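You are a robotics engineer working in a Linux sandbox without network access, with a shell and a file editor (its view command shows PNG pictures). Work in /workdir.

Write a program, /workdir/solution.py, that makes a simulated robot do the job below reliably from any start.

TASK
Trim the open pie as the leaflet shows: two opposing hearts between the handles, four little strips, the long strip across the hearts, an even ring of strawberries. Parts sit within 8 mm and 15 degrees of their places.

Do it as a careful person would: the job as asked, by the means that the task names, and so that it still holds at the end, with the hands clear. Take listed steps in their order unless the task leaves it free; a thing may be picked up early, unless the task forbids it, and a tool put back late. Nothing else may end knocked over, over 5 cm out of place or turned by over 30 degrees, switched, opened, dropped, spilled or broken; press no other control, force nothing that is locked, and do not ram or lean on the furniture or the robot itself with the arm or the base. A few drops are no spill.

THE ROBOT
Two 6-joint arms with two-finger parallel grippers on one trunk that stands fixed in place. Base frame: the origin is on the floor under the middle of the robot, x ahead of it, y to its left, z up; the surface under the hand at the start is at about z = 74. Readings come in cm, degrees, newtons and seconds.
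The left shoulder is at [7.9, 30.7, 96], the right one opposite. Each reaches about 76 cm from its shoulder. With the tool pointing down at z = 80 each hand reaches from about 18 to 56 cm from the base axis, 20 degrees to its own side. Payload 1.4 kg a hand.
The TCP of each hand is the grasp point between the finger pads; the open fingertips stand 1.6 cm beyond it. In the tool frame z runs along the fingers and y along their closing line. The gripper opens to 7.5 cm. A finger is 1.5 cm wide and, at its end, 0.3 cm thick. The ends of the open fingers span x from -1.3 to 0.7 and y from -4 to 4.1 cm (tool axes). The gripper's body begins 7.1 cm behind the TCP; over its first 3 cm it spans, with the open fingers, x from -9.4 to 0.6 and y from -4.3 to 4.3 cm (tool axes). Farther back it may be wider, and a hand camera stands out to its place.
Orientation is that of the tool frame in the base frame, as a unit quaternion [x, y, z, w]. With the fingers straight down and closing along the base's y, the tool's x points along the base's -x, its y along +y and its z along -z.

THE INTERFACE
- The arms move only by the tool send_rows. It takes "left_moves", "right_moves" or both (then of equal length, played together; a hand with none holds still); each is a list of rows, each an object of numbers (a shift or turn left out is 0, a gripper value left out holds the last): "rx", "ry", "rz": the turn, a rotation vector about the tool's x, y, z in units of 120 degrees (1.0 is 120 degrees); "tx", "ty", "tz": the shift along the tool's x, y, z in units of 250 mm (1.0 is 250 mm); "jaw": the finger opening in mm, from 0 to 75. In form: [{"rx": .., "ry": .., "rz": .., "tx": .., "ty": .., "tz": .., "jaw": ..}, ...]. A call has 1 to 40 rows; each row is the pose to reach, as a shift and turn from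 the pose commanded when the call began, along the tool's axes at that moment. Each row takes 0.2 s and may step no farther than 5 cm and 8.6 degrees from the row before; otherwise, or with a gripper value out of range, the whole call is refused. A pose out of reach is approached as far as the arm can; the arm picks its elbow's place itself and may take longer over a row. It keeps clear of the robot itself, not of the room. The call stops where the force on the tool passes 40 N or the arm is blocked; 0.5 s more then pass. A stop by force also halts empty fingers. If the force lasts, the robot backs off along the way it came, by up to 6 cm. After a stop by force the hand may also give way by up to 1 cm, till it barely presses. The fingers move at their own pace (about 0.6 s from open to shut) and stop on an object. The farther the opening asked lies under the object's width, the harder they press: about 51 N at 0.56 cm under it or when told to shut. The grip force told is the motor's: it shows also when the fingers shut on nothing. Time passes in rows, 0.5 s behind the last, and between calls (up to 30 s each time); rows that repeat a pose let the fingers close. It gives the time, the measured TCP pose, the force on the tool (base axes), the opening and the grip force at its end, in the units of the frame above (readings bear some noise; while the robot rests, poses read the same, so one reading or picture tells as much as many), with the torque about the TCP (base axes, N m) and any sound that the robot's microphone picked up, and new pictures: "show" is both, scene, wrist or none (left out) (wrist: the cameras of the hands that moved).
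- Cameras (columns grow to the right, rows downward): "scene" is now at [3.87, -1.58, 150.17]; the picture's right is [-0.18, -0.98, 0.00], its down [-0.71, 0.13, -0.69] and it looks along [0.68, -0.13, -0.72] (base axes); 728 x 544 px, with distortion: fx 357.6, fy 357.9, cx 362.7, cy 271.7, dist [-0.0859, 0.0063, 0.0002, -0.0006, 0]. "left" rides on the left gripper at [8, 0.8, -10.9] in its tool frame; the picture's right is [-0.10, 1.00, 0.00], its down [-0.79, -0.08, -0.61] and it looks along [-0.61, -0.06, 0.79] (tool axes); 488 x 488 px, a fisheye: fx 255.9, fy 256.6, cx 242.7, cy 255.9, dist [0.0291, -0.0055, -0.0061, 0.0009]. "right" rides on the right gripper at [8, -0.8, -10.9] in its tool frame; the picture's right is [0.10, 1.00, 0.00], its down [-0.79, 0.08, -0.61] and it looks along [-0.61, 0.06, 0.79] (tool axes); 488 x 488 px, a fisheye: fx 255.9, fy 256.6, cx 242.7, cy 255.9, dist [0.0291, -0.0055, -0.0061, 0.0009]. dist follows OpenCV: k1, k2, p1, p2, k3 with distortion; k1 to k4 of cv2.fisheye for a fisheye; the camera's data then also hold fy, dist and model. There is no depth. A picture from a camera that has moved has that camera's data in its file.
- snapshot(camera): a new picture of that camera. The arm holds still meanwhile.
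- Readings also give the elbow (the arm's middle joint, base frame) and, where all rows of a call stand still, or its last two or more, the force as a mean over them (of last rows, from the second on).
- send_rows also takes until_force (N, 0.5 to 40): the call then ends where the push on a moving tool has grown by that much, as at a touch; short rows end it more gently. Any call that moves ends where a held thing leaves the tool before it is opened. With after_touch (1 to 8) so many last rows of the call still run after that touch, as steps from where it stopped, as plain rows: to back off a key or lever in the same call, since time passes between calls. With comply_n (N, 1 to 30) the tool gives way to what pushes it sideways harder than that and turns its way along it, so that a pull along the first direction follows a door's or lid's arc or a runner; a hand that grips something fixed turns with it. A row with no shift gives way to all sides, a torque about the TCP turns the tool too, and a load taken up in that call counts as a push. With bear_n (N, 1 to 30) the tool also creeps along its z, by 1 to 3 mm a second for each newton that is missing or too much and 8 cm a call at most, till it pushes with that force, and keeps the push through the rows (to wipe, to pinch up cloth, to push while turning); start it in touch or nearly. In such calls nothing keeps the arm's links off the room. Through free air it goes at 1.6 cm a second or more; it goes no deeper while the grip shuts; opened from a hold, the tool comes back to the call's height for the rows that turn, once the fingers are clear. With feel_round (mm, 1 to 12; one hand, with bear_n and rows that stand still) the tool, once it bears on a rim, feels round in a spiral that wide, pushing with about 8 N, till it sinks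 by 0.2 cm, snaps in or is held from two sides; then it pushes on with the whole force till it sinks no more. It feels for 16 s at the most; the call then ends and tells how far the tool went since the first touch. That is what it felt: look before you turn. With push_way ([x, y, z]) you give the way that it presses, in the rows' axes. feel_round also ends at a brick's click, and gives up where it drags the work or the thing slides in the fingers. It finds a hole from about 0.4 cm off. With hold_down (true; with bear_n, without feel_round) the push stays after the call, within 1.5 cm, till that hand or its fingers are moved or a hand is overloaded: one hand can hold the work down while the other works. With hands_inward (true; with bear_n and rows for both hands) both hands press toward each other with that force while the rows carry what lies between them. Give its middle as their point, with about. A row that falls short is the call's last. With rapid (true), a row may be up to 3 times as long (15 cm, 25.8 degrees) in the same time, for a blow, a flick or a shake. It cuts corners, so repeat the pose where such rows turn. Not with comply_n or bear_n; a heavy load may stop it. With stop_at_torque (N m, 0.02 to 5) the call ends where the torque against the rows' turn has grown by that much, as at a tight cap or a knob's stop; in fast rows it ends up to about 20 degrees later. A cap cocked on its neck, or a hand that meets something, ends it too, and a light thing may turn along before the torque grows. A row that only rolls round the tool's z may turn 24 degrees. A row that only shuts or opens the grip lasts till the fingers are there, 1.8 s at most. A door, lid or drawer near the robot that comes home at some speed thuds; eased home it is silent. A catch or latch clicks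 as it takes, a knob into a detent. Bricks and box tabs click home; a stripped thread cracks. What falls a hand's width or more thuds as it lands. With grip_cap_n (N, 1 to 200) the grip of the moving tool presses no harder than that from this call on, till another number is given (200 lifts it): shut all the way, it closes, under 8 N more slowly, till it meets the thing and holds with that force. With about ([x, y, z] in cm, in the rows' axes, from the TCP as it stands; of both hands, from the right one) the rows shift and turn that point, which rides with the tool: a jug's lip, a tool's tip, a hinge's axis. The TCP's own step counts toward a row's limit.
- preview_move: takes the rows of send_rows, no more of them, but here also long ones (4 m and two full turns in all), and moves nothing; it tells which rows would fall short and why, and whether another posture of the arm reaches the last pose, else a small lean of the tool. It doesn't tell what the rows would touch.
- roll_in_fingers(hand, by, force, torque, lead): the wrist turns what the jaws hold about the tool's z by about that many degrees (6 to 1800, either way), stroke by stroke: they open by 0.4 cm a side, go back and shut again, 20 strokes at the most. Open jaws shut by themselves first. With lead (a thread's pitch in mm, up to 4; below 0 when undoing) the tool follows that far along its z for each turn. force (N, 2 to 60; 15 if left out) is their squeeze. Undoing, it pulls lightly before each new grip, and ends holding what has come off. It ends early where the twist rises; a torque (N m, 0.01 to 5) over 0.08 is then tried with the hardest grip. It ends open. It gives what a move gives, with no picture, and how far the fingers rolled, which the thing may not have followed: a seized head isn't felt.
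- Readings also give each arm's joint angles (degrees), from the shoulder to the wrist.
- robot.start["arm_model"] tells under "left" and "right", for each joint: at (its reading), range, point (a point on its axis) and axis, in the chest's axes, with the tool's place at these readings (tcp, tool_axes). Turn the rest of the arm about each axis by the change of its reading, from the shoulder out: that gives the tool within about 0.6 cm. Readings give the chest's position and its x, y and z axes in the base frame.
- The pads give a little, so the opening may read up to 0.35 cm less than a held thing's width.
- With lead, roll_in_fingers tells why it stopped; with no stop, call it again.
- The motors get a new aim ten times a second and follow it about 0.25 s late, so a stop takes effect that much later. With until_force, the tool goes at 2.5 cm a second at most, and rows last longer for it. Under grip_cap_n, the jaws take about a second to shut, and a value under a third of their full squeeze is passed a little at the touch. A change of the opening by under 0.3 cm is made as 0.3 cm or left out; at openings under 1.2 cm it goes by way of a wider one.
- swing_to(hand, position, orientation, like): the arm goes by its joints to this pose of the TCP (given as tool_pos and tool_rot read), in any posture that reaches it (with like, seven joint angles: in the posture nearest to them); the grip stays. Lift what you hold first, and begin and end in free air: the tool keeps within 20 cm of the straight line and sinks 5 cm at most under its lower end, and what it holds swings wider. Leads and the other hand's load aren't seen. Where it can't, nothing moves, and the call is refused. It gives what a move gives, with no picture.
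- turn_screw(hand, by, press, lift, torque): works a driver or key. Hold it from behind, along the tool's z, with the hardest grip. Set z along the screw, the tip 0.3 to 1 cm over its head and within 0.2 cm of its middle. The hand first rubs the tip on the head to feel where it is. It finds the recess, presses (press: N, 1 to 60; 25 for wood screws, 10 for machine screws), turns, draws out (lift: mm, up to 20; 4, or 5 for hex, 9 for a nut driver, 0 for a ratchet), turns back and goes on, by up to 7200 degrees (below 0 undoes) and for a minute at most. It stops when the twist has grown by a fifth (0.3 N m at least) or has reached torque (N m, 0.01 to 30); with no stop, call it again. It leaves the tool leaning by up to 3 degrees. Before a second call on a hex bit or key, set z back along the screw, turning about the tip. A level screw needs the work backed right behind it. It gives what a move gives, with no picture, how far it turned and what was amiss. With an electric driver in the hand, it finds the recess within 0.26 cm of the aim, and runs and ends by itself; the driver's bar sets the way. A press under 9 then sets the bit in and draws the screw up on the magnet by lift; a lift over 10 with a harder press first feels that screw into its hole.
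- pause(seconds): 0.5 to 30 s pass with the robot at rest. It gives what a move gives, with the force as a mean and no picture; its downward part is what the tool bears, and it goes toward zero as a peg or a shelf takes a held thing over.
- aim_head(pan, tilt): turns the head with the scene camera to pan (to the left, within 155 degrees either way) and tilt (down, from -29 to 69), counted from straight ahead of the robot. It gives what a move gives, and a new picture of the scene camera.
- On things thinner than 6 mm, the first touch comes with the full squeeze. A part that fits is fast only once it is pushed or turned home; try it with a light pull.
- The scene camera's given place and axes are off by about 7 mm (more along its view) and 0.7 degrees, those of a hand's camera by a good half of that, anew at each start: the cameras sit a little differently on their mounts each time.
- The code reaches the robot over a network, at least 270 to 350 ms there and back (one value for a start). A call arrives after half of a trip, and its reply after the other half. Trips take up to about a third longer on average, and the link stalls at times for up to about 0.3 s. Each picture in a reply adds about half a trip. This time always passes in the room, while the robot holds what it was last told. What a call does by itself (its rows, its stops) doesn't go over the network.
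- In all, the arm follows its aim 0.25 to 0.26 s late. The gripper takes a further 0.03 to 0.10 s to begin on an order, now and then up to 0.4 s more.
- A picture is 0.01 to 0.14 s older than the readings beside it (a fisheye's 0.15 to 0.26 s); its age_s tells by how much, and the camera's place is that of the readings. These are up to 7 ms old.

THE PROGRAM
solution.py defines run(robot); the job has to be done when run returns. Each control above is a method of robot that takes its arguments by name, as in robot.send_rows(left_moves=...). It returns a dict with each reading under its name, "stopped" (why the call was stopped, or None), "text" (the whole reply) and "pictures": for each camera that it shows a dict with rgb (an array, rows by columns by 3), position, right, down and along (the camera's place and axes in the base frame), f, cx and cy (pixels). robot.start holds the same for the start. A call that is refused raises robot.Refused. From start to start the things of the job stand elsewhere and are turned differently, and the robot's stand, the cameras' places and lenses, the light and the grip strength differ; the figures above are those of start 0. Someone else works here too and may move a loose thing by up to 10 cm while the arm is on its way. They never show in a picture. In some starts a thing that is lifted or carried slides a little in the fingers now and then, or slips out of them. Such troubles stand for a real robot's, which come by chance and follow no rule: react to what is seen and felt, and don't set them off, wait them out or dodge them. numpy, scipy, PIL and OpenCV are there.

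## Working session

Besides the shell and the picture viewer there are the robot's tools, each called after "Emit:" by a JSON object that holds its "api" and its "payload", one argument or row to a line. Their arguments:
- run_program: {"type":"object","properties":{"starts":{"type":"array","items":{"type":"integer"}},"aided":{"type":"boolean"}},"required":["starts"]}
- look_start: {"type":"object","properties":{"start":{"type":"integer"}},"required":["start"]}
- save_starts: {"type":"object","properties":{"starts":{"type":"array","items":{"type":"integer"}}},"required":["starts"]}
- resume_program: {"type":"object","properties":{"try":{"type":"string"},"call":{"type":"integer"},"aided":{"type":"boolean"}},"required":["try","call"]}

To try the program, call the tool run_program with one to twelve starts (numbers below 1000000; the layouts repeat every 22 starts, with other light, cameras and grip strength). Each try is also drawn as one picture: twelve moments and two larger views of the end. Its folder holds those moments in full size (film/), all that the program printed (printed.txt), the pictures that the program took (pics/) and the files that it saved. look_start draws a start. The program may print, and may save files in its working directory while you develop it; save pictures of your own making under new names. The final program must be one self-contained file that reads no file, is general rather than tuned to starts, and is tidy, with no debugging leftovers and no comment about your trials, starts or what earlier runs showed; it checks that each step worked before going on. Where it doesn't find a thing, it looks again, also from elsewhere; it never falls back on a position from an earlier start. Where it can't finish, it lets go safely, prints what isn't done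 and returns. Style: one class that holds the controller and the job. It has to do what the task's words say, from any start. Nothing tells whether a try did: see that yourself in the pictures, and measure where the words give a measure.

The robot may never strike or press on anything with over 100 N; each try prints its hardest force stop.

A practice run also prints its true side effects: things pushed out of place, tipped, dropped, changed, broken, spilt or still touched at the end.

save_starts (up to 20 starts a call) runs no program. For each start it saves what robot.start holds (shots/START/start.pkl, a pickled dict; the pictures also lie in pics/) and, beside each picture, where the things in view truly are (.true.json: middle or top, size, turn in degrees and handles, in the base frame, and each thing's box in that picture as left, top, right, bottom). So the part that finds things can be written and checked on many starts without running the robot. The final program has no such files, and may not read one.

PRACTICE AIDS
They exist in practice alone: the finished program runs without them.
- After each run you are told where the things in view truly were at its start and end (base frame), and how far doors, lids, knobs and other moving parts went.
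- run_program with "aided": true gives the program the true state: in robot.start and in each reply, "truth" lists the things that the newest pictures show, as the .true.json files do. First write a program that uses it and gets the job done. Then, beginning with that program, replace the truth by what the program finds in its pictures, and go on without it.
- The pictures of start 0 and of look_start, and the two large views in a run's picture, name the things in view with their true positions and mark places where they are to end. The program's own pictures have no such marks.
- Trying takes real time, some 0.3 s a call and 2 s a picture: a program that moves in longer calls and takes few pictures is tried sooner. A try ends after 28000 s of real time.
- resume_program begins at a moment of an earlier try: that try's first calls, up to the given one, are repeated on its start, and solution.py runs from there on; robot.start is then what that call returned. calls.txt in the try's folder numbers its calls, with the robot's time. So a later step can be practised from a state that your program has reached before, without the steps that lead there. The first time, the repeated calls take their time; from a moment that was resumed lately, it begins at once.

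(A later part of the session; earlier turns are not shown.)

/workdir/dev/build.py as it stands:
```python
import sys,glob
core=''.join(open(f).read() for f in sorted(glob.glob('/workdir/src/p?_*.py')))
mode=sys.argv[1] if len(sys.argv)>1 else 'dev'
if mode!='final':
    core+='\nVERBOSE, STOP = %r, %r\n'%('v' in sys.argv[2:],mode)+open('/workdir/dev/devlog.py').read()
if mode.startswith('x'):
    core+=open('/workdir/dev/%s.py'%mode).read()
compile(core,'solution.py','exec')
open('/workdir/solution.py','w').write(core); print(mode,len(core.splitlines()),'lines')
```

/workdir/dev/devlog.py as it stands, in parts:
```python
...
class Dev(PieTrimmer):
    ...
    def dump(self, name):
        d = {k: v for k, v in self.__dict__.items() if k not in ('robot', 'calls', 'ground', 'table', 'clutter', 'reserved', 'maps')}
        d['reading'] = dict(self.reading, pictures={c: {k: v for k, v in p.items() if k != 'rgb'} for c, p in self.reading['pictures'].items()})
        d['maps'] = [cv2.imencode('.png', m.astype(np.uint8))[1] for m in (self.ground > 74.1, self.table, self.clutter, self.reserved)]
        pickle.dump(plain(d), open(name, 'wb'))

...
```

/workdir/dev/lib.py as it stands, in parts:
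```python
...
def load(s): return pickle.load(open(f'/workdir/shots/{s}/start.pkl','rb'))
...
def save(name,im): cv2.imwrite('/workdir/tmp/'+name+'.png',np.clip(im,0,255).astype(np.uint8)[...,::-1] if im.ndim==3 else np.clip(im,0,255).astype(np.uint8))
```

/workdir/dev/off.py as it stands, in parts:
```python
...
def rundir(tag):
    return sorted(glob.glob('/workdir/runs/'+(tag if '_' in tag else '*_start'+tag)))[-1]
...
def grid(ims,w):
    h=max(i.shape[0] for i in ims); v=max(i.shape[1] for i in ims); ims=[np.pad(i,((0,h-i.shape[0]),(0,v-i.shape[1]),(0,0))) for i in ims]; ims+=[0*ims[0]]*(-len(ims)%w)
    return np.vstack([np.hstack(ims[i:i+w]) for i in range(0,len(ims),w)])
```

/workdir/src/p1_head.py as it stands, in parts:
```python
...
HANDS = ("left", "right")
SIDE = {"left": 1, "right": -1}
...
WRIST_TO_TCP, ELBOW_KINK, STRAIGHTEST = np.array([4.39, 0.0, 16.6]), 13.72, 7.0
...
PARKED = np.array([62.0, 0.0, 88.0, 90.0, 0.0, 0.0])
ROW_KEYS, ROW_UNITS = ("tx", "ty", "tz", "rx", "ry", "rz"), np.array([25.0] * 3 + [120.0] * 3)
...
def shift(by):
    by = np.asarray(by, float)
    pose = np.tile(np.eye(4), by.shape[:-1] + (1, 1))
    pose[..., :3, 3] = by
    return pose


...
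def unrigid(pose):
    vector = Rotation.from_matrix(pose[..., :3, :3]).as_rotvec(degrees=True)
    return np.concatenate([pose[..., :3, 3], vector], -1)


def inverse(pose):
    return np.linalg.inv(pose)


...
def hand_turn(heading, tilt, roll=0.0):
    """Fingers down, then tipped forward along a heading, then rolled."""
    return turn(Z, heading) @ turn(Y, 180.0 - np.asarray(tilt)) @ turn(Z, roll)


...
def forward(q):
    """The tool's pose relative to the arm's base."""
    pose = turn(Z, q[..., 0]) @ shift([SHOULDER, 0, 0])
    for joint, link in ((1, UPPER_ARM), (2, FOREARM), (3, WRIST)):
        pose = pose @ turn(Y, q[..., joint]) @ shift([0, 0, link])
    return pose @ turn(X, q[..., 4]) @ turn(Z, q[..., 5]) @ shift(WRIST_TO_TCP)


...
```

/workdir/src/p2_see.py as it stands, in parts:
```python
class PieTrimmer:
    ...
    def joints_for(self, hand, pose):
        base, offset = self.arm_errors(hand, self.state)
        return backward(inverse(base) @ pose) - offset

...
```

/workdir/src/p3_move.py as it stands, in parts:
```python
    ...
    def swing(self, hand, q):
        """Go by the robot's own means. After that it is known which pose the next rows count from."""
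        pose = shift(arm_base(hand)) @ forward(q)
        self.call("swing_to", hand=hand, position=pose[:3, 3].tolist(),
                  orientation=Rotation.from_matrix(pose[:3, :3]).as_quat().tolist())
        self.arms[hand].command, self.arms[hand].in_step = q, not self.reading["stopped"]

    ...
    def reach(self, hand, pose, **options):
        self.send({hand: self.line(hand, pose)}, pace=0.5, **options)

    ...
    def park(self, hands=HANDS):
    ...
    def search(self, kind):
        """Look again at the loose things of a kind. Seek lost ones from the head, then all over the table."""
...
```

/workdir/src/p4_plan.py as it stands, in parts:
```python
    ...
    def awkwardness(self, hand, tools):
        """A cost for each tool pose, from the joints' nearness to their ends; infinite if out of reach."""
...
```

```bash
cd /workdir && ls; ls dev; ls -d */023_* | head -20; cat dev/off.py dev/d6.py dev/ed.py dev/lg.sh dev/far.py dev/xgrip.py
```

```text
dev
pics
runs
shots
solution.py
src
start0
tmp
a1.py
a10.py
a2.py
a3.py
a4.py
a5.py
a6.py
a7.py
a8.py
a9.py
air.py
b1.py
b2.py
b3.py
b4.py
base.py
build.py
c1.py
c2.py
cl.py
d1.py
d2.py
d3.py
d4.py
d5.py
d6.py
devlog.py
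e1.py
ed.py
exp1.py
far.py
fit.py
fr.py
gf.py
lg.sh
lib.py
off.py
plot.py
show.py
t1.py
t2.py
t3.py
t4.py
xgrip.py
runs/023_start0
runs/023_start1
runs/023_start10
runs/023_start11
runs/023_start2
runs/023_start3
runs/023_start4
runs/023_start5
runs/023_start6
runs/023_start7
runs/023_start8
runs/023_start9
import sys,pickle,time,json,glob,os; sys.path.insert(0,'/workdir/dev')
import lib
exec(''.join(open(f).read() for f in sorted(glob.glob('/workdir/src/p?_*.py')))+'\nVERBOSE,STOP=False,""\n'+open('/workdir/dev/devlog.py').read())
def overlay(c,view,k=2,gain=1.25):
    im=cv2.resize(np.ascontiguousarray(view.lens['rgb']),None,fx=k,fy=k,interpolation=cv2.INTER_CUBIC).astype(float)*gain
    im[cv2.resize(view.hidden,None,fx=k,fy=k,interpolation=0)>0]+=[0,0,40]
    cam=c.camera_pose(view); L=[t for t in (c.pie,*c.parts) if t.origin is not None]
    if view.camera!='scene': L.append(Record(kind='fingers',origin=np.eye(4),hand=view.camera,seen=c.looks,lost=False))
    for t in L:
        rel=inverse(cam)@c.pose(t)
        if unit(rel[:3,3])[2]<.2: continue
        col=(0,255,0) if t.seen==c.looks else (255,0,255) if t.lost else (255,255,0)
        if t.kind=='berry' and c.is_lying(t) and t.seen==c.looks: col=(0,255,255)
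        for P,N,*_ in c.edges_of(view,t,inverse(rel)[:3,3]):
            for u,v in (project(view.lens,apply(rel,P))+.5)*k:
                if 0<=u<im.shape[1]-1 and 0<=v<im.shape[0]-1: im[int(v):int(v)+1+(k>1),int(u):int(u)+1+(k>1)]=col
    return im if view.camera=='scene' else im[::-1,::-1]
def mapim(c):
    im=np.zeros(MAP_SHAPE+(3,)); im[c.table]=110; im[c.ground>74.1]=(200,200,120); im[c.clutter]=(60,60,200)
    for t in (c.pie,*c.parts):
        if t.origin is not None: draw(im,apply(c.pose(t),SHAPES[t.kind]),(255,0,255) if t.lost else (0,255,255) if t.kind=='berry' and c.is_lying(t) else (200,0,0) if t.kind in('berry','pie') else (255,255,255))
    return im[::-1,::-1]
def unplain(x,memo):
    if isinstance(x,dict):
        if '__rec__' in x:
            if x['__rec__'] not in memo: memo[x['__rec__']]=Record(**{k:unplain(v,memo) for k,v in x.items() if k!='__rec__'})
            return memo[x['__rec__']]
        return {k:unplain(v,memo) for k,v in x.items()}
    if isinstance(x,list): return [unplain(v,memo) for v in x]
    return x
def restore(path,cls=None):
    d=unplain(pickle.load(open(path,'rb')),{}); c=object.__new__(cls or PieTrimmer); c.__dict__.update(d)
    g,c.table,c.clutter,c.reserved=[cv2.imdecode(m,0)>0 for m in d['maps']]; c.ground=np.where(g,BOARD,TABLE).astype(np.float32)
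    for t in (c.pie,*c.parts): t.__dict__.setdefault('doubts',0)
    return c
def rundir(tag):
    return sorted(glob.glob('/workdir/runs/'+(tag if '_' in tag else '*_start'+tag)))[-1]
def step(tag,n,cam='*',cls=None):
    "controller before the study of call n, and its view"
    d=rundir(tag); f=glob.glob('%s/s%03d_%s.pkl'%(d,n,cam))[0]; cam=f.split('_')[-1][:-4]; c=restore(f,cls); p=c.reading['pictures'][cam]
    best=None
    for g in glob.glob('%s/pics/*_%s.json'%(d,cam)):
        j=json.load(open(g)); e=length(np.array(j['position'])-p['position'])+length(np.array(j['along'])-p['along'])+abs(j['age_s']-p['age_s'])
        if best is None or e<best[0]: best=e,g
    p['rgb']=cv2.imread(best[1][:-4]+'png')[:,:,::-1].copy()
    return c,c.make_view(cam,p)
def looks(tag): return [(int(os.path.basename(f)[1:].split('_')[0]),f.split('_')[-1][:-4]) for f in sorted(glob.glob(rundir(tag)+'/s[0-9]*.pkl'),key=lambda f:int(os.path.basename(f)[1:].split('_')[0]))]
def grid(ims,w):
    h=max(i.shape[0] for i in ims); v=max(i.shape[1] for i in ims); ims=[np.pad(i,((0,h-i.shape[0]),(0,v-i.shape[1]),(0,0))) for i in ims]; ims+=[0*ims[0]]*(-len(ims)%w)
    return np.vstack([np.hstack(ims[i:i+w]) for i in range(0,len(ims),w)])
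from off import *
ims=[]
for s in sys.argv[1:]:
    c=restore(rundir(s)+'/end.pkl'); ims.append(mapim(c)[60:400,100:680])
lib.save('a',grid(ims,3))
import sys
def rep(f,a,b,n=1):
    f='/workdir/'+(f if '/' in f else 'src/'+{'1':'p1_head','2':'p2_see','3':'p3_move','4':'p4_plan','5':'p5_job'}[f]+'.py'); s=open(f).read()
    assert s.count(a)>=1,('missing',f,a[:70]); assert n==0 or s.count(a)==n,('many',s.count(a),a[:70]); open(f,'w').write(s.replace(a,b))
def between(f,a,b,new):
    f='/workdir/'+(f if '/' in f else 'src/'+{'1':'p1_head','2':'p2_see','3':'p3_move','4':'p4_plan','5':'p5_job'}[f]+'.py'); s=open(f).read()
    assert s.count(a)==1,('start',s.count(a),a); i=s.index(a); j=s.index(b,i+1) if b else len(s); open(f,'w').write(s[:i]+new+s[j:])
#!/bin/bash
# lg.sh RUN [pattern] : short log
f=$(ls -d /workdir/runs/*$1 | tail -1)/log.txt
grep -E "${2:-PICK|PUT|Trouble|SEARCH|SLID| grip |Not done|The pie}" $f | sed 's/array//g; s/  */ /g; s/\[ /[/g; s/ \]/]/g; s/; the commanded pose is now the measured one//' | cut -c1-${3:-170}
from off import *
for s in (0,4,9,11):
    c=restore(rundir('023_start%d'%s)+'/end.pkl')
    for t in c.parts:
        if t.place is None and t.kind=='berry':
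            p=c.position(t); base=c.arm_errors('right',c.state)[0][:3,3]
            H=holds_for('berry',c.is_lying(t)); st=alike('berry',c.pose(t)); maps=c.heights([t])
            aw=np.array([c.awkwardness('right',st@h.tool).min() for h in H]); k=c.hold_costs('right',H,st,maps).min(1)
            d=unit((p-base)[:2])
            print(s,p,'lost'*t.lost,'r %.1f'%length((p-base)[:2]),'reachable',np.isfinite(aw).sum(),'free',np.isfinite(k).sum(),'heights on the way',[round(float(maps[0][cells(p[:2]-x*d)]),1) for x in (0,4,8,12,14,16,18,20)])


class Dev(Dev):
    def G(self, hand, rows, cap):
        t = self.reading['t']
        self.call('send_rows', **{hand + '_moves': [{'jaw': 10.0 * j} for j in rows]}, show='none', grip_cap_n=cap)
        self.note_arrival(hand, self.arms[hand].command, np.zeros(6))
        return '%d/%d%s' % (self.jaw(hand) * 100 + .5, self.grip_force(hand) * 10 + .5, '!' * bool(self.reading['stopped']))

    def fetch_pie(self):
        seed = int(abs(self.robot.start['left_tool_pos'][0]) * 100)
        berries = sorted([p for p in self.resting() if p.kind == 'berry' and not self.is_lying(p)], key=lambda p: length(self.position(p) - arm_base('right')))[:3]
        K = lambda k: [p for p in self.resting() if p.kind == k]
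        for i, thing in enumerate(K('long strip') + K('little strip')[:2] + berries):
            holds = [h for h in holds_for(thing.kind, False) if h.width in (1.4, 1.1, 2.7)]
            starts, maps = alike(thing.kind, self.pose(thing)), self.heights([thing])
            hand = self.nearer_hand(self.position(thing))
            costs = self.hold_costs(hand, holds, starts, maps)
            k, s = np.unravel_index(np.argmin(costs), costs.shape)
            if not np.isfinite(costs[k, s]):
                continue
            hold, start = holds[k], starts[s]
            target = lambda: max(alike(thing.kind, self.pose(thing)), key=lambda pose: np.sum(pose[:3, :3] * start[:3, :3])) @ hold.tool
            try:
                self.make_way_for(hand)
                self.travel(hand, self.joints_for(hand, raised(target(), HOVER)), jaw=hold.jaw, look=True)
                self.come_down(hand, target, 2.5 if thing.kind == "berry" else 1.5)
                w = hold.width
                out = []
                R = lambda: '%d/%d' % (self.jaw(hand) * 100 + .5, self.grip_force(hand) * 10 + .5)
                freeze = (seed + i) % 2
                for rep in range(12):
                    gap = (1.33, 0.72, 1.02)[rep % 3]
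                    self.G(hand, [w + gap], 200)
                    o = '%d>' % ((self.jaw(hand) - w) * 100 + .5) + self.G(hand, [0.0, 0.0], 2)
                    if self.grip_force(hand) > 1.9:
                        before = self.jaw(hand)
                        if freeze:
                            p = self.G(hand, [self.jaw(hand)], 200)
                            o += ('f' + p) * int(abs(self.jaw(hand) - before) > 0.045 or '!' in p)
                        if rep < 3:
                            here = self.tool_pose(hand)
                            try:
                                self.reach(hand, raised(here, 2.5))
                            except Trouble:
                                o += 'SLIP'
                            self.settle(hand, here)
                        else:
                            self.call('send_rows', **{hand + '_moves': [{}] * 3}, show='none')
                        o += ('~' + R()) * int(abs(self.jaw(hand) - before) > 0.045 or self.grip_force(hand) < 1.5)
                    out.append(o)
                self.G(hand, [w + 1.33], 200)
                self.say('GRIP', w, 'f%d' % freeze, *out)
                self.rise(hand, look=True)
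            except Trouble as e:
                print('Trouble', e)
                self.recover(hand)
        raise Trouble('stop')


def run(robot):
    import contextlib
    with open('log.txt', 'w') as f, contextlib.redirect_stdout(f):
        Dev(robot).run()
```

View /workdir/tmp/a.png

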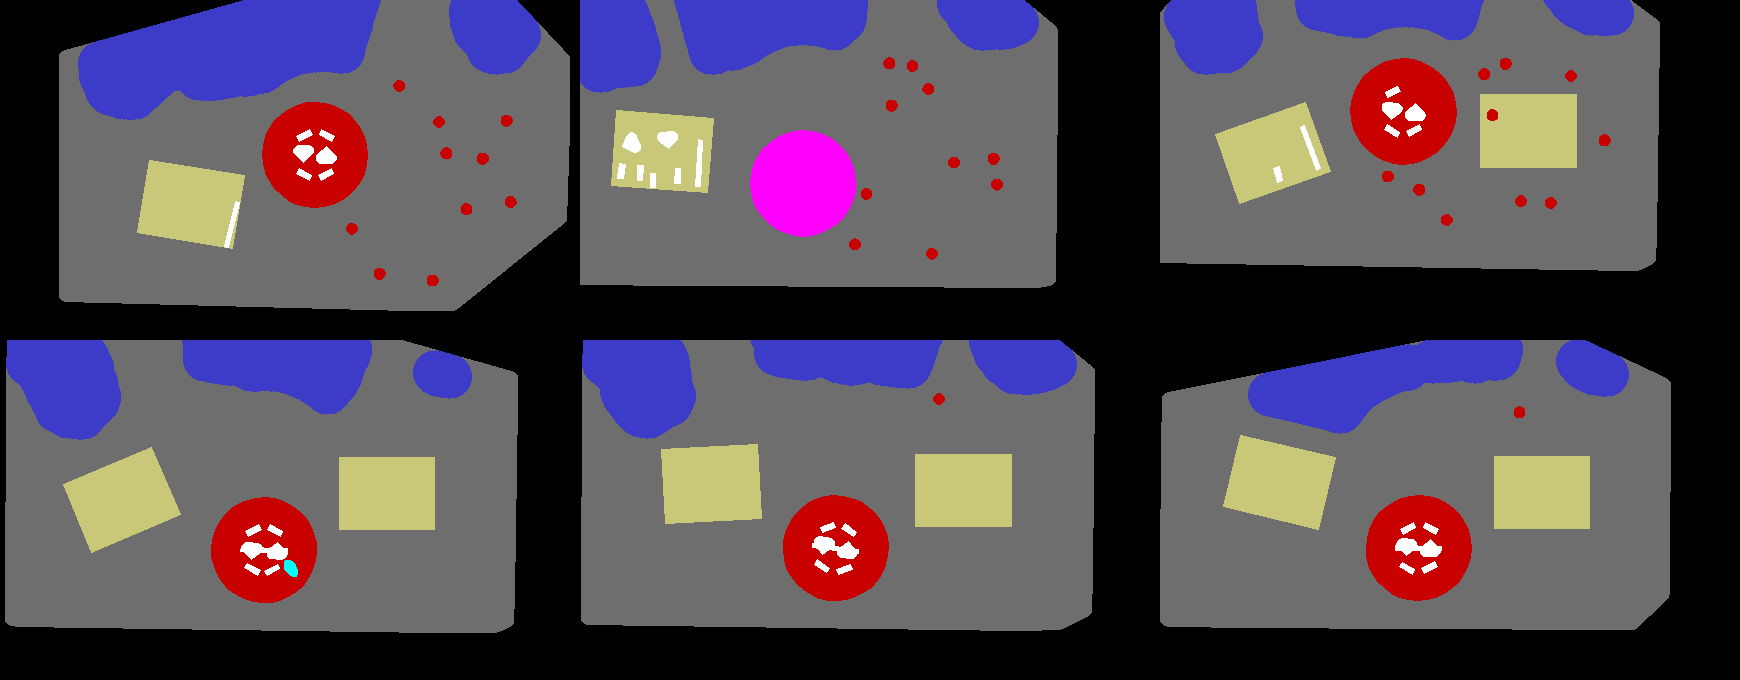

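```bash
cd /workdir/dev && cat lib.py | head -60; ls ../runs/023_start5 | grep -v '^s[0-9]'; ls ../runs/023_start5/pics | head; cat > e2.py <<'E'
from off import *
ims=[]
for s in (5,6,10,4):
    f=sorted(glob.glob(rundir('023_start%d'%s)+'/pics/*_scene.png'))
    print(len(f),f[:3])
    ims.append(cv2.imread(f[1])[:,:,::-1].astype(float)*1.2)
lib.save('a',grid(ims,2))
E
python e2.py
```

```text
import numpy as np, cv2, pickle, json
from scipy.spatial.transform import Rotation as Rot
def load(s): return pickle.load(open(f'/workdir/shots/{s}/start.pkl','rb'))
def truth(s):
    T={}
    for c in ['scene','left','right']:
        for t in json.load(open(f'/workdir/shots/{s}/pics/000_{c}.true.json'))['things']:
            T[(t['name'],tuple(t['centre']))]=t
    return list(T.values())
def camR(p): 
    R=np.array([p['right'],p['down'],p['along']],float).T
    u,_,v=np.linalg.svd(R); return u@v
def K(p): return np.array([[p['f'],0,p['cx']],[0,p['fy'],p['cy']],[0,0,1.]])
def rays_c(p,uv):
    uv=np.asarray(uv,float).reshape(-1,2)
    if p['model']=='fisheye':
        x=(uv[:,0]-p['cx'])/p['f']; y=(uv[:,1]-p['cy'])/p['fy']
        r=np.hypot(x,y)+1e-12; k=p['dist']; t=r.copy()
        for _ in range(8):
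            t2=t*t; t=r/(1+t2*(k[0]+t2*(k[1]+t2*(k[2]+t2*k[3]))))
        return np.c_[np.sin(t)*x/r,np.sin(t)*y/r,np.cos(t)]
    n=cv2.undistortPoints(uv.reshape(-1,1,2),K(p),np.asarray(p['dist'],float)).reshape(-1,2)
    d=np.c_[n,np.ones(len(n))]; return d/np.linalg.norm(d,axis=1,keepdims=True)
def proj_c(p,X):
    X=np.asarray(X,float).reshape(-1,3)
    if p['model']=='fisheye':
        r=np.hypot(X[:,0],X[:,1])+1e-12; t=np.arctan2(r,X[:,2]); k=p['dist']; t2=t*t
        td=t*(1+t2*(k[0]+t2*(k[1]+t2*(k[2]+t2*k[3]))))
        return np.c_[p['cx']+p['f']*td*X[:,0]/r,p['cy']+p['fy']*td*X[:,1]/r]
    x=X[:,0]/X[:,2]; y=X[:,1]/X[:,2]; k1,k2,p1,p2,k3=p['dist']; r2=x*x+y*y
    g=1+r2*(k1+r2*(k2+r2*k3))
    return np.c_[p['cx']+p['f']*(x*g+2*p1*x*y+p2*(r2+2*x*x)),p['cy']+p['fy']*(y*g+p1*(r2+2*y*y)+2*p2*x*y)]
def proj(p,X): return proj_c(p,(np.asarray(X,float).reshape(-1,3)-p['position'])@camR(p))
def onplane(p,uv,z):
    d=rays_c(p,uv)@camR(p).T; o=np.asarray(p['position'],float)
    return o+d*((z-o[2])/d[:,2])[:,None]
class Arm:
    def __init__(s,st,hand):
        m=st['arm_model'][hand]; idx=[0,1,3,4,5,6]
        s.at=np.array(m['at'])[idx]; s.rng=np.array(m['range'])[idx]
        s.pt=np.array(m['point'])[idx]+[0,0,96]; s.ax=np.array(m['axis'])[idx]; s.ax/=np.linalg.norm(s.ax,axis=1,keepdims=True)
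        s.tcp=np.array(m['tcp'])+[0,0,96]; s.R0=np.array(m['tool_axes']).T
    def fk(s,q,full=False):
        R=np.eye(3); t=np.zeros(3); P=[];A=[]
        for i in range(6):
            P.append(R@s.pt[i]+t);A.append(R@s.ax[i])
            Ri=cv2.Rodrigues(s.ax[i]*np.radians(q[i]-s.at[i]))[0]
            t=t+R@(s.pt[i]-Ri@s.pt[i]); R=R@Ri
        if full: return R@s.tcp+t,R@s.R0,np.array(P),np.array(A)
        return R@s.tcp+t,R@s.R0
    def ik(s,p,R,q0=None,n=60):
        q=np.array(s.at if q0 is None else q0,float)
        for _ in range(n):
            x,Rq,P,A=s.fk(q,True)
            e=np.r_[p-x,15*cv2.Rodrigues(R@Rq.T)[0].ravel()]
            if np.linalg.norm(e)<0.01: break
            J=np.vstack([np.cross(A,x-P).T,15*A.T])
            dq=np.degrees(np.linalg.solve(J.T@J+0.3*np.eye(6),J.T@e))
            dq*=min(1,20/np.abs(dq).max())
            q=np.clip(q+dq,s.rng[:,0],s.rng[:,1])
calls.pkl
calls.txt
end.pkl
film
film.png
log.txt
pics
printed.txt
solution.py
world.pkl
000_left.json
000_left.png
000_right.json
000_right.png
000_scene.json
000_scene.png
003_scene.json
003_scene.png
006_left.json
006_left.png
3 ['/workdir/runs/023_start5/pics/000_scene.png', '/workdir/runs/023_start5/pics/003_scene.png', '/workdir/runs/023_start5/pics/030_scene.png']
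3 ['/workdir/runs/023_start6/pics/000_scene.png', '/workdir/runs/023_start6/pics/003_scene.png', '/workdir/runs/023_start6/pics/027_scene.png']
3 ['/workdir/runs/023_start10/pics/000_scene.png', '/workdir/runs/023_start10/pics/003_scene.png', '/workdir/runs/023_start10/pics/028_scene.png']
3 ['/workdir/runs/023_start4/pics/000_scene.png', '/workdir/runs/023_start4/pics/003_scene.png', '/workdir/runs/023_start4/pics/029_scene.png']
```

View /workdir/tmp/a.png

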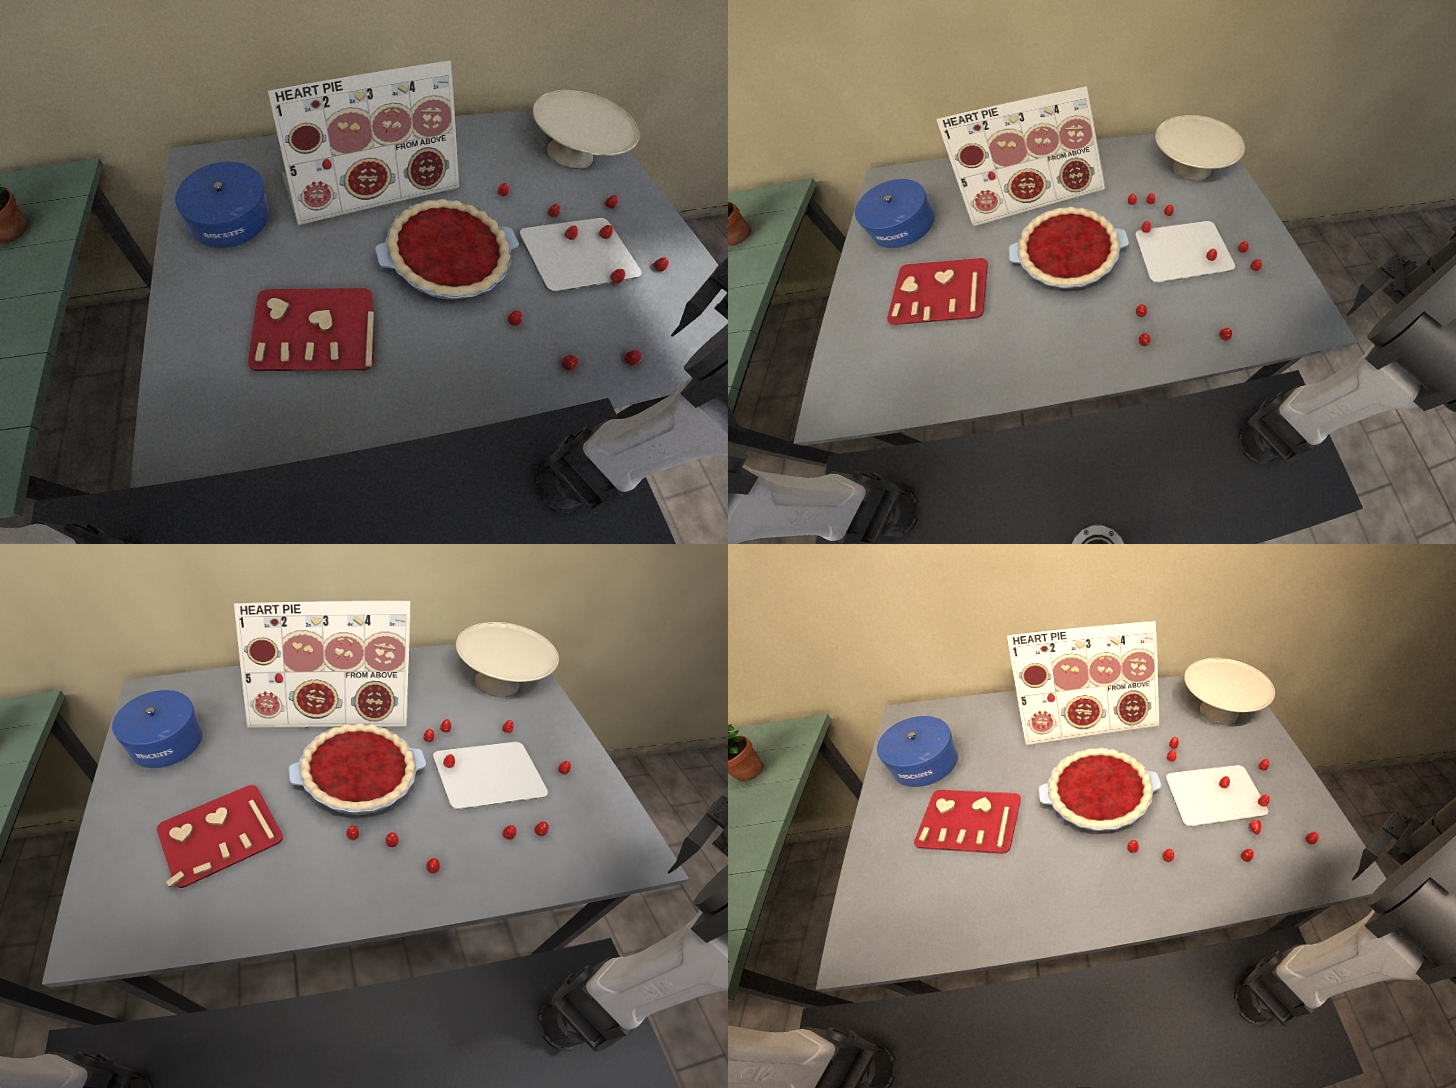

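```bash
cd /workdir/dev && grep -h -o "out of reach[^\"]\{0,260\}" ../runs/023_start*/calls.txt | head -5; python - <<'E'
import pickle,glob,re,collections
C=collections.Counter()
for f in sorted(glob.glob('/workdir/runs/023_start*/calls.pkl')):
    for c in pickle.load(open(f,'rb')):
        t=c['r']['text']
        if 'reach' in t:
            m=re.search(r'[^\n]*reach[^\n]*',t).group(0)
            C[(f.split('/')[-2],re.sub(r'[\d.]+','#',m)[:330])]+=1
for k,v in C.items(): print(v,k)
E
cat > xbody.py <<'E'


class Dev(Dev):
    def run(self):
        seed = int(abs(self.robot.start['left_tool_pos'][0]) * 100)
        rng = np.random.default_rng(seed)
        self.park()
        out = []
        for hand in HANDS:
            s = SIDE[hand]
            q0 = np.array([-25.0 * s, 20, 80, 60, 0, 0])
            self.swing(hand, q0)
            n = 0
            while n < 150:
                spot = [rng.uniform(27, 52), s * rng.uniform(-22, 40), rng.uniform(75, 88)]
                tool = shift(spot) @ hand_turn(rng.uniform(-180, 180), rng.uniform(-38, 66), 0)
                if not np.isfinite(self.awkwardness(hand, tool)) or (tool[:3, 3] - tool[:3, :3] @ WRIST_TO_TCP - 7.4 * tool[:3, 2])[0] > 34:
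                    continue
                q = self.joints_for(hand, tool)
                path = q0 + np.linspace(0, 1, 5)[1:, None] * (q - q0)
                rows = unrigid(inverse(forward(q0)) @ forward(path)) / ROW_UNITS
                try:
                    r = self.robot.preview_move(**{hand + '_moves': [dict(zip(ROW_KEYS, row.tolist())) for row in rows]})
                    out.append((hand, q, {k: v for k, v in r.items() if k != 'pictures'}))
                except self.robot.Refused as e:
                    out.append((hand, q, {'text': 'REFUSED ' + str(e)}))
                n += 1
            self.swing(hand, PARKED * [s, 1, 1, 1, 1, 1])
        pickle.dump(out, open('body.pkl', 'wb'))
E
cd .. && python dev/build.py xbody
```

```text
1 ('023_start1', "right hand out of reach, approached as far as the arm can: row # (row #: the arm can't take that pose from this posture; short by # cm and # degrees)")
2 ('023_start3', "right hand out of reach, approached as far as the arm can: row # (row #: the arm would meet the robot's body; short by # cm and # degrees)")
65 ('023_start7', "right hand out of reach, approached as far as the arm can: row # (row #: the arm would meet the robot's body; short by # cm and # degrees)")
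27 ('023_start7', 'right hand out of reach, approached as far as the arm can: row # (row #: the arm is stretched; short by # cm and # degrees)')
xbody 1605 lines
```

Emit:
{"api": "run_program", "payload": {
  "starts": [0,1,2,3,4,5]
}}

```text
start 0: the program ran to its end; ended at 112 s after 306 calls; force stops 0; side effects: none; picture: runs/024_start0/film.png
truly, at the start (base frame, cm): thick pastry heart middle [54.6, 26.0, 75.2], turned 99.0 degrees; thick pastry heart middle [51.4, 17.1, 75.2], turned -90.0 degrees; little pastry strip middle [44.4, 29.2, 75.2], turned -12.0 degrees; little pastry strip middle [43.7, 24.5, 75.2], turned -4.0 degrees; little pastry strip middle [42.0, 20.9, 75.2], turned -34.0 degrees; little pastry strip middle [42.4, 15.2, 75.2], turned -4.0 degrees; long pastry strip middle [45.2, 9.7, 75.2], turned -6.0 degrees; hulled strawberry middle [68.6, -54.0, 75.7], turned 51.0 degrees; hulled strawberry middle [37.2, -33.3, 75.7], turned -60.0 degrees; hulled strawberry middle [72.6, -48.3, 75.7], turned 127.0 degrees; hulled strawberry middle [49.0, -51.1, 76.5], turned 86.0 degrees; hulled strawberry middle [28.8, -32.9, 75.7], turned -19.0 degrees; hulled strawberry middle [48.7, -64.0, 75.7], turned 172.0 degrees; hulled strawberry middle [54.9, -43.3, 76.5], turned 178.0 degrees; hulled strawberry middle [71.7, -61.1, 75.7], turned 73.0 degrees; hulled strawberry middle [35.6, -21.1, 75.7], turned -87.0 degrees
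truly, at the end (base frame, cm): thick pastry heart middle [54.6, 26.0, 75.2], turned 99.0 degrees; thick pastry heart middle [51.4, 17.1, 75.2], turned -90.0 degrees; little pastry strip middle [44.4, 29.2, 75.2], turned -12.0 degrees; little pastry strip middle [43.7, 24.5, 75.2], turned -4.0 degrees; little pastry strip middle [42.0, 20.9, 75.2], turned -34.0 degrees; little pastry strip middle [42.4, 15.2, 75.2], turned -4.0 degrees; long pastry strip middle [45.2, 9.7, 75.2], turned -6.0 degrees; hulled strawberry middle [68.6, -54.0, 75.7], turned 51.0 degrees; hulled strawberry middle [37.2, -33.3, 75.7], turned -60.0 degrees; hulled strawberry middle [72.6, -48.3, 75.7], turned 127.0 degrees; hulled strawberry middle [49.0, -51.1, 76.5], turned 86.0 degrees; hulled strawberry middle [28.8, -32.9, 75.7], turned -19.0 degrees; hulled strawberry middle [48.7, -64.0, 75.7], turned 172.0 degrees; hulled strawberry middle [54.9, -43.3, 76.5], turned 178.0 degrees; hulled strawberry middle [71.7, -61.1, 75.7], turned 73.0 degrees; hulled strawberry middle [35.6, -21.1, 75.7], turned -87.0 degrees

start 1: the program ran to its end; ended at 115 s after 306 calls; force stops 0; side effects: none; picture: runs/024_start1/film.png
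truly, at the start (base frame, cm): thick pastry heart middle [54.3, 27.8, 75.2], turned -75.0 degrees; thick pastry heart middle [55.4, 21.5, 75.2], turned -158.0 degrees; little pastry strip middle [45.0, 24.9, 75.2], turned -137.0 degrees; little pastry strip middle [47.2, 22.3, 75.2], turned 27.0 degrees; little pastry strip middle [49.1, 18.0, 75.2], turned 19.0 degrees; little pastry strip middle [49.8, 13.9, 75.2], turned -122.0 degrees; long pastry strip middle [56.3, 10.5, 75.2], turned 25.0 degrees; hulled strawberry middle [48.8, -30.0, 75.2], turned 46.0 degrees; hulled strawberry middle [68.8, -54.7, 75.7], turned 19.0 degrees; hulled strawberry middle [36.8, -33.7, 75.7], turned -103.0 degrees; hulled strawberry middle [73.7, -33.9, 75.7], turned -175.0 degrees; hulled strawberry middle [42.0, -33.0, 75.7], turned -153.0 degrees; hulled strawberry middle [37.5, -26.4, 75.7], turned -39.0 degrees; hulled strawberry middle [51.6, -44.1, 76.5], turned 76.0 degrees; hulled strawberry middle [38.9, -47.5, 75.7], turned 132.0 degrees; hulled strawberry middle [69.2, -35.5, 75.2], turned -89.0 degrees
truly, at the end (base frame, cm): thick pastry heart middle [54.3, 27.8, 75.2], turned -75.0 degrees; thick pastry heart middle [55.4, 21.5, 75.2], turned -158.0 degrees; little pastry strip middle [45.0, 24.9, 75.2], turned -137.0 degrees; little pastry strip middle [47.2, 22.3, 75.2], turned 27.0 degrees; little pastry strip middle [49.1, 18.0, 75.2], turned 19.0 degrees; little pastry strip middle [49.8, 13.9, 75.2], turned -122.0 degrees; long pastry strip middle [56.3, 10.5, 75.2], turned 25.0 degrees; hulled strawberry middle [48.8, -30.0, 75.2], turned 46.0 degrees; hulled strawberry middle [68.8, -54.7, 75.7], turned 19.0 degrees; hulled strawberry middle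 [36.8, -33.7, 75.7], turned -103.0 degrees; hulled strawberry middle [73.7, -33.9, 75.7], turned -175.0 degrees; hulled strawberry middle [42.0, -33.0, 75.7], turned -153.0 degrees; hulled strawberry middle [37.5, -26.4, 75.7], turned -39.0 degrees; hulled strawberry middle [51.6, -44.1, 76.5], turned 76.0 degrees; hulled strawberry middle [38.9, -47.5, 75.7], turned 132.0 degrees; hulled strawberry middle [69.2, -35.5, 75.2], turned -89.0 degrees

start 2: the program ran to its end; ended at 116 s after 306 calls; force stops 0; side effects: none; picture: runs/024_start2/film.png
truly, at the start (base frame, cm): thick pastry heart middle [54.9, 43.0, 75.2], turned -112.0 degrees; thick pastry heart middle [51.2, 35.6, 75.2], turned -98.0 degrees; little pastry strip middle [46.0, 48.5, 75.2], turned -20.0 degrees; little pastry strip middle [44.7, 44.0, 75.2], turned -12.0 degrees; little pastry strip middle [43.4, 39.4, 75.2], turned -20.0 degrees; little pastry strip middle [42.0, 34.9, 75.2], turned -12.0 degrees; long pastry strip middle [44.1, 29.1, 75.2], turned -14.0 degrees; hulled strawberry middle [70.2, -23.6, 75.7], turned 51.0 degrees; hulled strawberry middle [58.3, -16.9, 76.5], turned -105.0 degrees; hulled strawberry middle [44.3, -8.1, 75.7], turned 87.0 degrees; hulled strawberry middle [39.7, -28.5, 75.7], turned 177.0 degrees; hulled strawberry middle [72.0, -18.4, 75.7], turned -178.0 degrees; hulled strawberry middle [57.5, -47.7, 75.7], turned 7.0 degrees; hulled strawberry middle [43.3, -38.9, 75.7], turned -131.0 degrees; hulled strawberry middle [33.4, -22.1, 75.7], turned 68.0 degrees; hulled strawberry middle [50.3, -17.1, 76.5], turned 162.0 degrees
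truly, at the end (base frame, cm): thick pastry heart middle [54.9, 43.0, 75.2], turned -112.0 degrees; thick pastry heart middle [51.2, 35.6, 75.2], turned -98.0 degrees; little pastry strip middle [46.0, 48.5, 75.2], turned -20.0 degrees; little pastry strip middle [44.7, 44.0, 75.2], turned -12.0 degrees; little pastry strip middle [43.4, 39.4, 75.2], turned -20.0 degrees; little pastry strip middle [42.0, 34.9, 75.2], turned -12.0 degrees; long pastry strip middle [44.1, 29.1, 75.2], turned -14.0 degrees; hulled strawberry middle [70.2, -23.6, 75.7], turned 51.0 degrees; hulled strawberry middle [58.3, -16.9, 76.5], turned -105.0 degrees; hulled strawberry middle [44.3, -8.1, 75.7], turned 87.0 degrees; hulled strawberry middle [39.7, -28.5, 75.7], turned 177.0 degrees; hulled strawberry middle [72.0, -18.4, 75.7], turned -178.0 degrees; hulled strawberry middle [57.5, -47.7, 75.7], turned 7.0 degrees; hulled strawberry middle [43.3, -38.9, 75.7], turned -131.0 degrees; hulled strawberry middle [33.4, -22.1, 75.7], turned 68.0 degrees; hulled strawberry middle [50.3, -17.1, 76.5], turned 162.0 degrees

start 3: the program ran to its end; ended at 122 s after 306 calls; force stops 0; side effects: none; picture: runs/024_start3/film.png
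truly, at the start (base frame, cm): thick pastry heart middle [57.8, 35.4, 75.2], turned -117.0 degrees; thick pastry heart middle [55.0, 27.5, 75.2], turned -101.0 degrees; little pastry strip middle [50.5, 40.6, 75.2], turned -23.0 degrees; little pastry strip middle [48.9, 36.2, 75.2], turned -15.0 degrees; little pastry strip middle [47.4, 31.7, 75.2], turned -23.0 degrees; little pastry strip middle [45.8, 27.3, 75.2], turned -15.0 degrees; long pastry strip middle [45.5, 20.7, 75.2], turned 133.0 degrees; hulled strawberry middle [52.1, -44.5, 76.5], turned -139.0 degrees; hulled strawberry middle [71.8, -39.6, 75.7], turned 129.0 degrees; hulled strawberry middle [64.5, -40.4, 76.5], turned -166.0 degrees; hulled strawberry middle [72.3, -29.7, 75.7], turned -141.0 degrees; hulled strawberry middle [28.1, -29.7, 75.7], turned -14.0 degrees; hulled strawberry middle [49.7, -51.3, 75.7], turned -38.0 degrees; hulled strawberry middle [38.8, -46.8, 75.7], turned -65.0 degrees; hulled strawberry middle [61.2, -33.6, 76.5], turned -80.0 degrees; hulled strawberry middle [35.5, -38.4, 75.7], turned -142.0 degrees
truly, at the end (base frame, cm): thick pastry heart middle [57.8, 35.4, 75.2], turned -117.0 degrees; thick pastry heart middle [55.0, 27.5, 75.2], turned -101.0 degrees; little pastry strip middle [50.5, 40.6, 75.2], turned -23.0 degrees; little pastry strip middle [48.9, 36.2, 75.2], turned -15.0 degrees; little pastry strip middle [47.4, 31.7, 75.2], turned -23.0 degrees; little pastry strip middle [45.8, 27.3, 75.2], turned -15.0 degrees; long pastry strip middle [45.5, 20.7, 75.2], turned 133.0 degrees; hulled strawberry middle [52.1, -44.5, 76.5], turned -139.0 degrees; hulled strawberry middle [71.8, -39.6, 75.7], turned 129.0 degrees; hulled strawberry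 middle [64.5, -40.4, 76.5], turned -166.0 degrees; hulled strawberry middle [72.3, -29.7, 75.7], turned -141.0 degrees; hulled strawberry middle [28.1, -29.7, 75.7], turned -14.0 degrees; hulled strawberry middle [49.7, -51.3, 75.7], turned -38.0 degrees; hulled strawberry middle [38.8, -46.8, 75.7], turned -65.0 degrees; hulled strawberry middle [61.2, -33.6, 76.5], turned -80.0 degrees; hulled strawberry middle [35.5, -38.4, 75.7], turned -142.0 degrees

start 4: the program ran to its end; ended at 118 s after 306 calls; force stops 0; side effects: none; picture: runs/024_start4/film.png
truly, at the start (base frame, cm): thick pastry heart middle [63.2, 25.5, 75.2], turned -111.0 degrees; thick pastry heart middle [62.4, 15.6, 75.2], turned 71.0 degrees; little pastry strip middle [55.3, 29.9, 75.2], turned -17.0 degrees; little pastry strip middle [54.3, 25.3, 75.2], turned -9.0 degrees; little pastry strip middle [53.2, 20.7, 75.2], turned -17.0 degrees; little pastry strip middle [52.2, 16.1, 75.2], turned -9.0 degrees; long pastry strip middle [54.6, 10.5, 75.2], turned -11.0 degrees; hulled strawberry middle [51.2, -57.4, 76.5], turned 70.0 degrees; hulled strawberry middle [71.4, -38.2, 75.7], turned -154.0 degrees; hulled strawberry middle [43.8, -51.9, 75.2], turned -111.0 degrees; hulled strawberry middle [38.5, -65.3, 75.7], turned -141.0 degrees; hulled strawberry middle [58.8, -49.2, 76.5], turned -29.0 degrees; hulled strawberry middle [76.6, -40.5, 75.7], turned 167.0 degrees; hulled strawberry middle [43.9, -19.8, 75.7], turned 120.0 degrees; hulled strawberry middle [64.0, -64.2, 75.7], turned -142.0 degrees; hulled strawberry middle [36.9, -46.4, 75.7], turned 12.0 degrees
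truly, at the end (base frame, cm): thick pastry heart middle [63.2, 25.5, 75.2], turned -111.0 degrees; thick pastry heart middle [62.4, 15.6, 75.2], turned 71.0 degrees; little pastry strip middle [55.3, 29.9, 75.2], turned -17.0 degrees; little pastry strip middle [54.3, 25.3, 75.2], turned -9.0 degrees; little pastry strip middle [53.2, 20.7, 75.2], turned -17.0 degrees; little pastry strip middle [52.2, 16.1, 75.2], turned -9.0 degrees; long pastry strip middle [54.6, 10.5, 75.2], turned -11.0 degrees; hulled strawberry middle [51.2, -57.4, 76.5], turned 70.0 degrees; hulled strawberry middle [71.4, -38.2, 75.7], turned -154.0 degrees; hulled strawberry middle [43.8, -51.9, 75.2], turned -111.0 degrees; hulled strawberry middle [38.5, -65.3, 75.7], turned -141.0 degrees; hulled strawberry middle [58.8, -49.2, 76.5], turned -29.0 degrees; hulled strawberry middle [76.6, -40.5, 75.7], turned 167.0 degrees; hulled strawberry middle [43.9, -19.8, 75.7], turned 120.0 degrees; hulled strawberry middle [64.0, -64.2, 75.7], turned -142.0 degrees; hulled strawberry middle [36.9, -46.4, 75.7], turned 12.0 degrees

start 5: the program ran to its end; ended at 132 s after 306 calls; force stops 0; side effects: none; picture: runs/024_start5/film.png
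truly, at the start (base frame, cm): thick pastry heart middle [48.6, 7.5, 75.2], turned 11.0 degrees; thick pastry heart middle [44.6, -1.0, 75.2], turned 46.0 degrees; little pastry strip middle [39.4, 11.7, 75.2], turned -13.0 degrees; little pastry strip middle [38.7, 7.1, 75.2], turned -5.0 degrees; little pastry strip middle [37.9, 2.4, 75.2], turned -13.0 degrees; little pastry strip middle [37.1, -2.2, 75.2], turned -5.0 degrees; long pastry strip middle [38.7, -9.4, 75.2], turned -13.0 degrees; hulled strawberry middle [55.0, -69.5, 76.5], turned -40.0 degrees; hulled strawberry middle [64.1, -60.5, 75.7], turned 109.0 degrees; hulled strawberry middle [26.5, -46.2, 75.7], turned -25.0 degrees; hulled strawberry middle [44.4, -78.7, 75.7], turned 143.0 degrees; hulled strawberry middle [64.6, -77.1, 75.7], turned -73.0 degrees; hulled strawberry middle [73.1, -50.6, 75.7], turned -103.0 degrees; hulled strawberry middle [24.8, -59.4, 75.7], turned 127.0 degrees; hulled strawberry middle [56.2, -60.9, 76.5], turned -114.0 degrees; hulled strawberry middle [37.7, -39.3, 75.7], turned 112.0 degrees
truly, at the end (base frame, cm): thick pastry heart middle [48.6, 7.5, 75.2], turned 11.0 degrees; thick pastry heart middle [44.6, -1.0, 75.2], turned 46.0 degrees; little pastry strip middle [39.4, 11.7, 75.2], turned -13.0 degrees; little pastry strip middle [38.7, 7.1, 75.2], turned -5.0 degrees; little pastry strip middle [37.9, 2.4, 75.2], turned -13.0 degrees; little pastry strip middle [37.1, -2.2, 75.2], turned -5.0 degrees; long pastry strip middle [38.7, -9.4, 75.2], turned -13.0 degrees; hulled strawberry middle [55.0, -69.5, 76.5], turned -40.0 degrees; hulled strawberry middle [64.1, -60.5, 75.7], turned 109.0 degrees; hulled strawberry middle [26.5, -46.2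, 75.7], turned -25.0 degrees; hulled strawberry middle [44.4, -78.7, 75.7], turned 143.0 degrees; hulled strawberry middle [64.6, -77.1, 75.7], turned -73.0 degrees; hulled strawberry middle [73.1, -50.6, 75.7], turned -103.0 degrees; hulled strawberry middle [24.8, -59.4, 75.7], turned 127.0 degrees; hulled strawberry middle [56.2, -60.9, 76.5], turned -114.0 degrees; hulled strawberry middle [37.7, -39.3, 75.7], turned 112.0 degrees
```

```bash
cd /workdir/dev && cat > e3.py <<'E'
from off import *
import re,collections
D=[]
for f in glob.glob('/workdir/runs/024_start*/body.pkl'): D+=pickle.load(open(f,'rb'))
C=collections.Counter(re.sub(r'[\d.]+','#',r['text'])[:200] for h,q,r in D)
for k,v in C.most_common(8): print(v,repr(k))
print(D[0][2])
E
python e3.py
```

```text
1720 'every row is in reach'
18 "left hand would fall short: row # (row #: the arm would meet the robot's body; short by # cm and # degrees; no clear posture reaches the last pose from here; it does with the tool turned by [-#, #, -#"
17 "right hand would fall short: row # (row #: the arm would meet the robot's body; short by # cm and # degrees; no clear posture reaches the last pose from here; it does with the tool turned by [-#, #, -"
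9 "right hand would fall short: row # (row #: the arm would meet the robot's body; short by # cm and # degrees; no clear posture reaches the last pose from here; it does with the tool turned by [-#, #, #"
9 "left hand would fall short: row # (row #: the arm would meet the robot's body; short by # cm and # degrees; no clear posture reaches the last pose from here; it does with the tool turned by [-#, #, #]"
6 "right hand would fall short: row # (row #: the arm would meet the robot's body; short by # cm and # degrees; no clear posture reaches the last pose from here; it does with the tool turned by [#, #, #]"
6 "left hand would fall short: row # (row #: the arm would meet the robot's body; short by # cm and # degrees; no clear posture reaches the last pose from here; it does with the tool turned by [#, #, #] "
4 "left hand would fall short: row # (row #: the arm would meet the robot's body; short by # cm and # degrees; no clear posture reaches the last pose from here; it does with the tool turned by [#, -#, #]"
{'stopped': None, 'text': 'every row is in reach', 'every row is in reach': ''}
```

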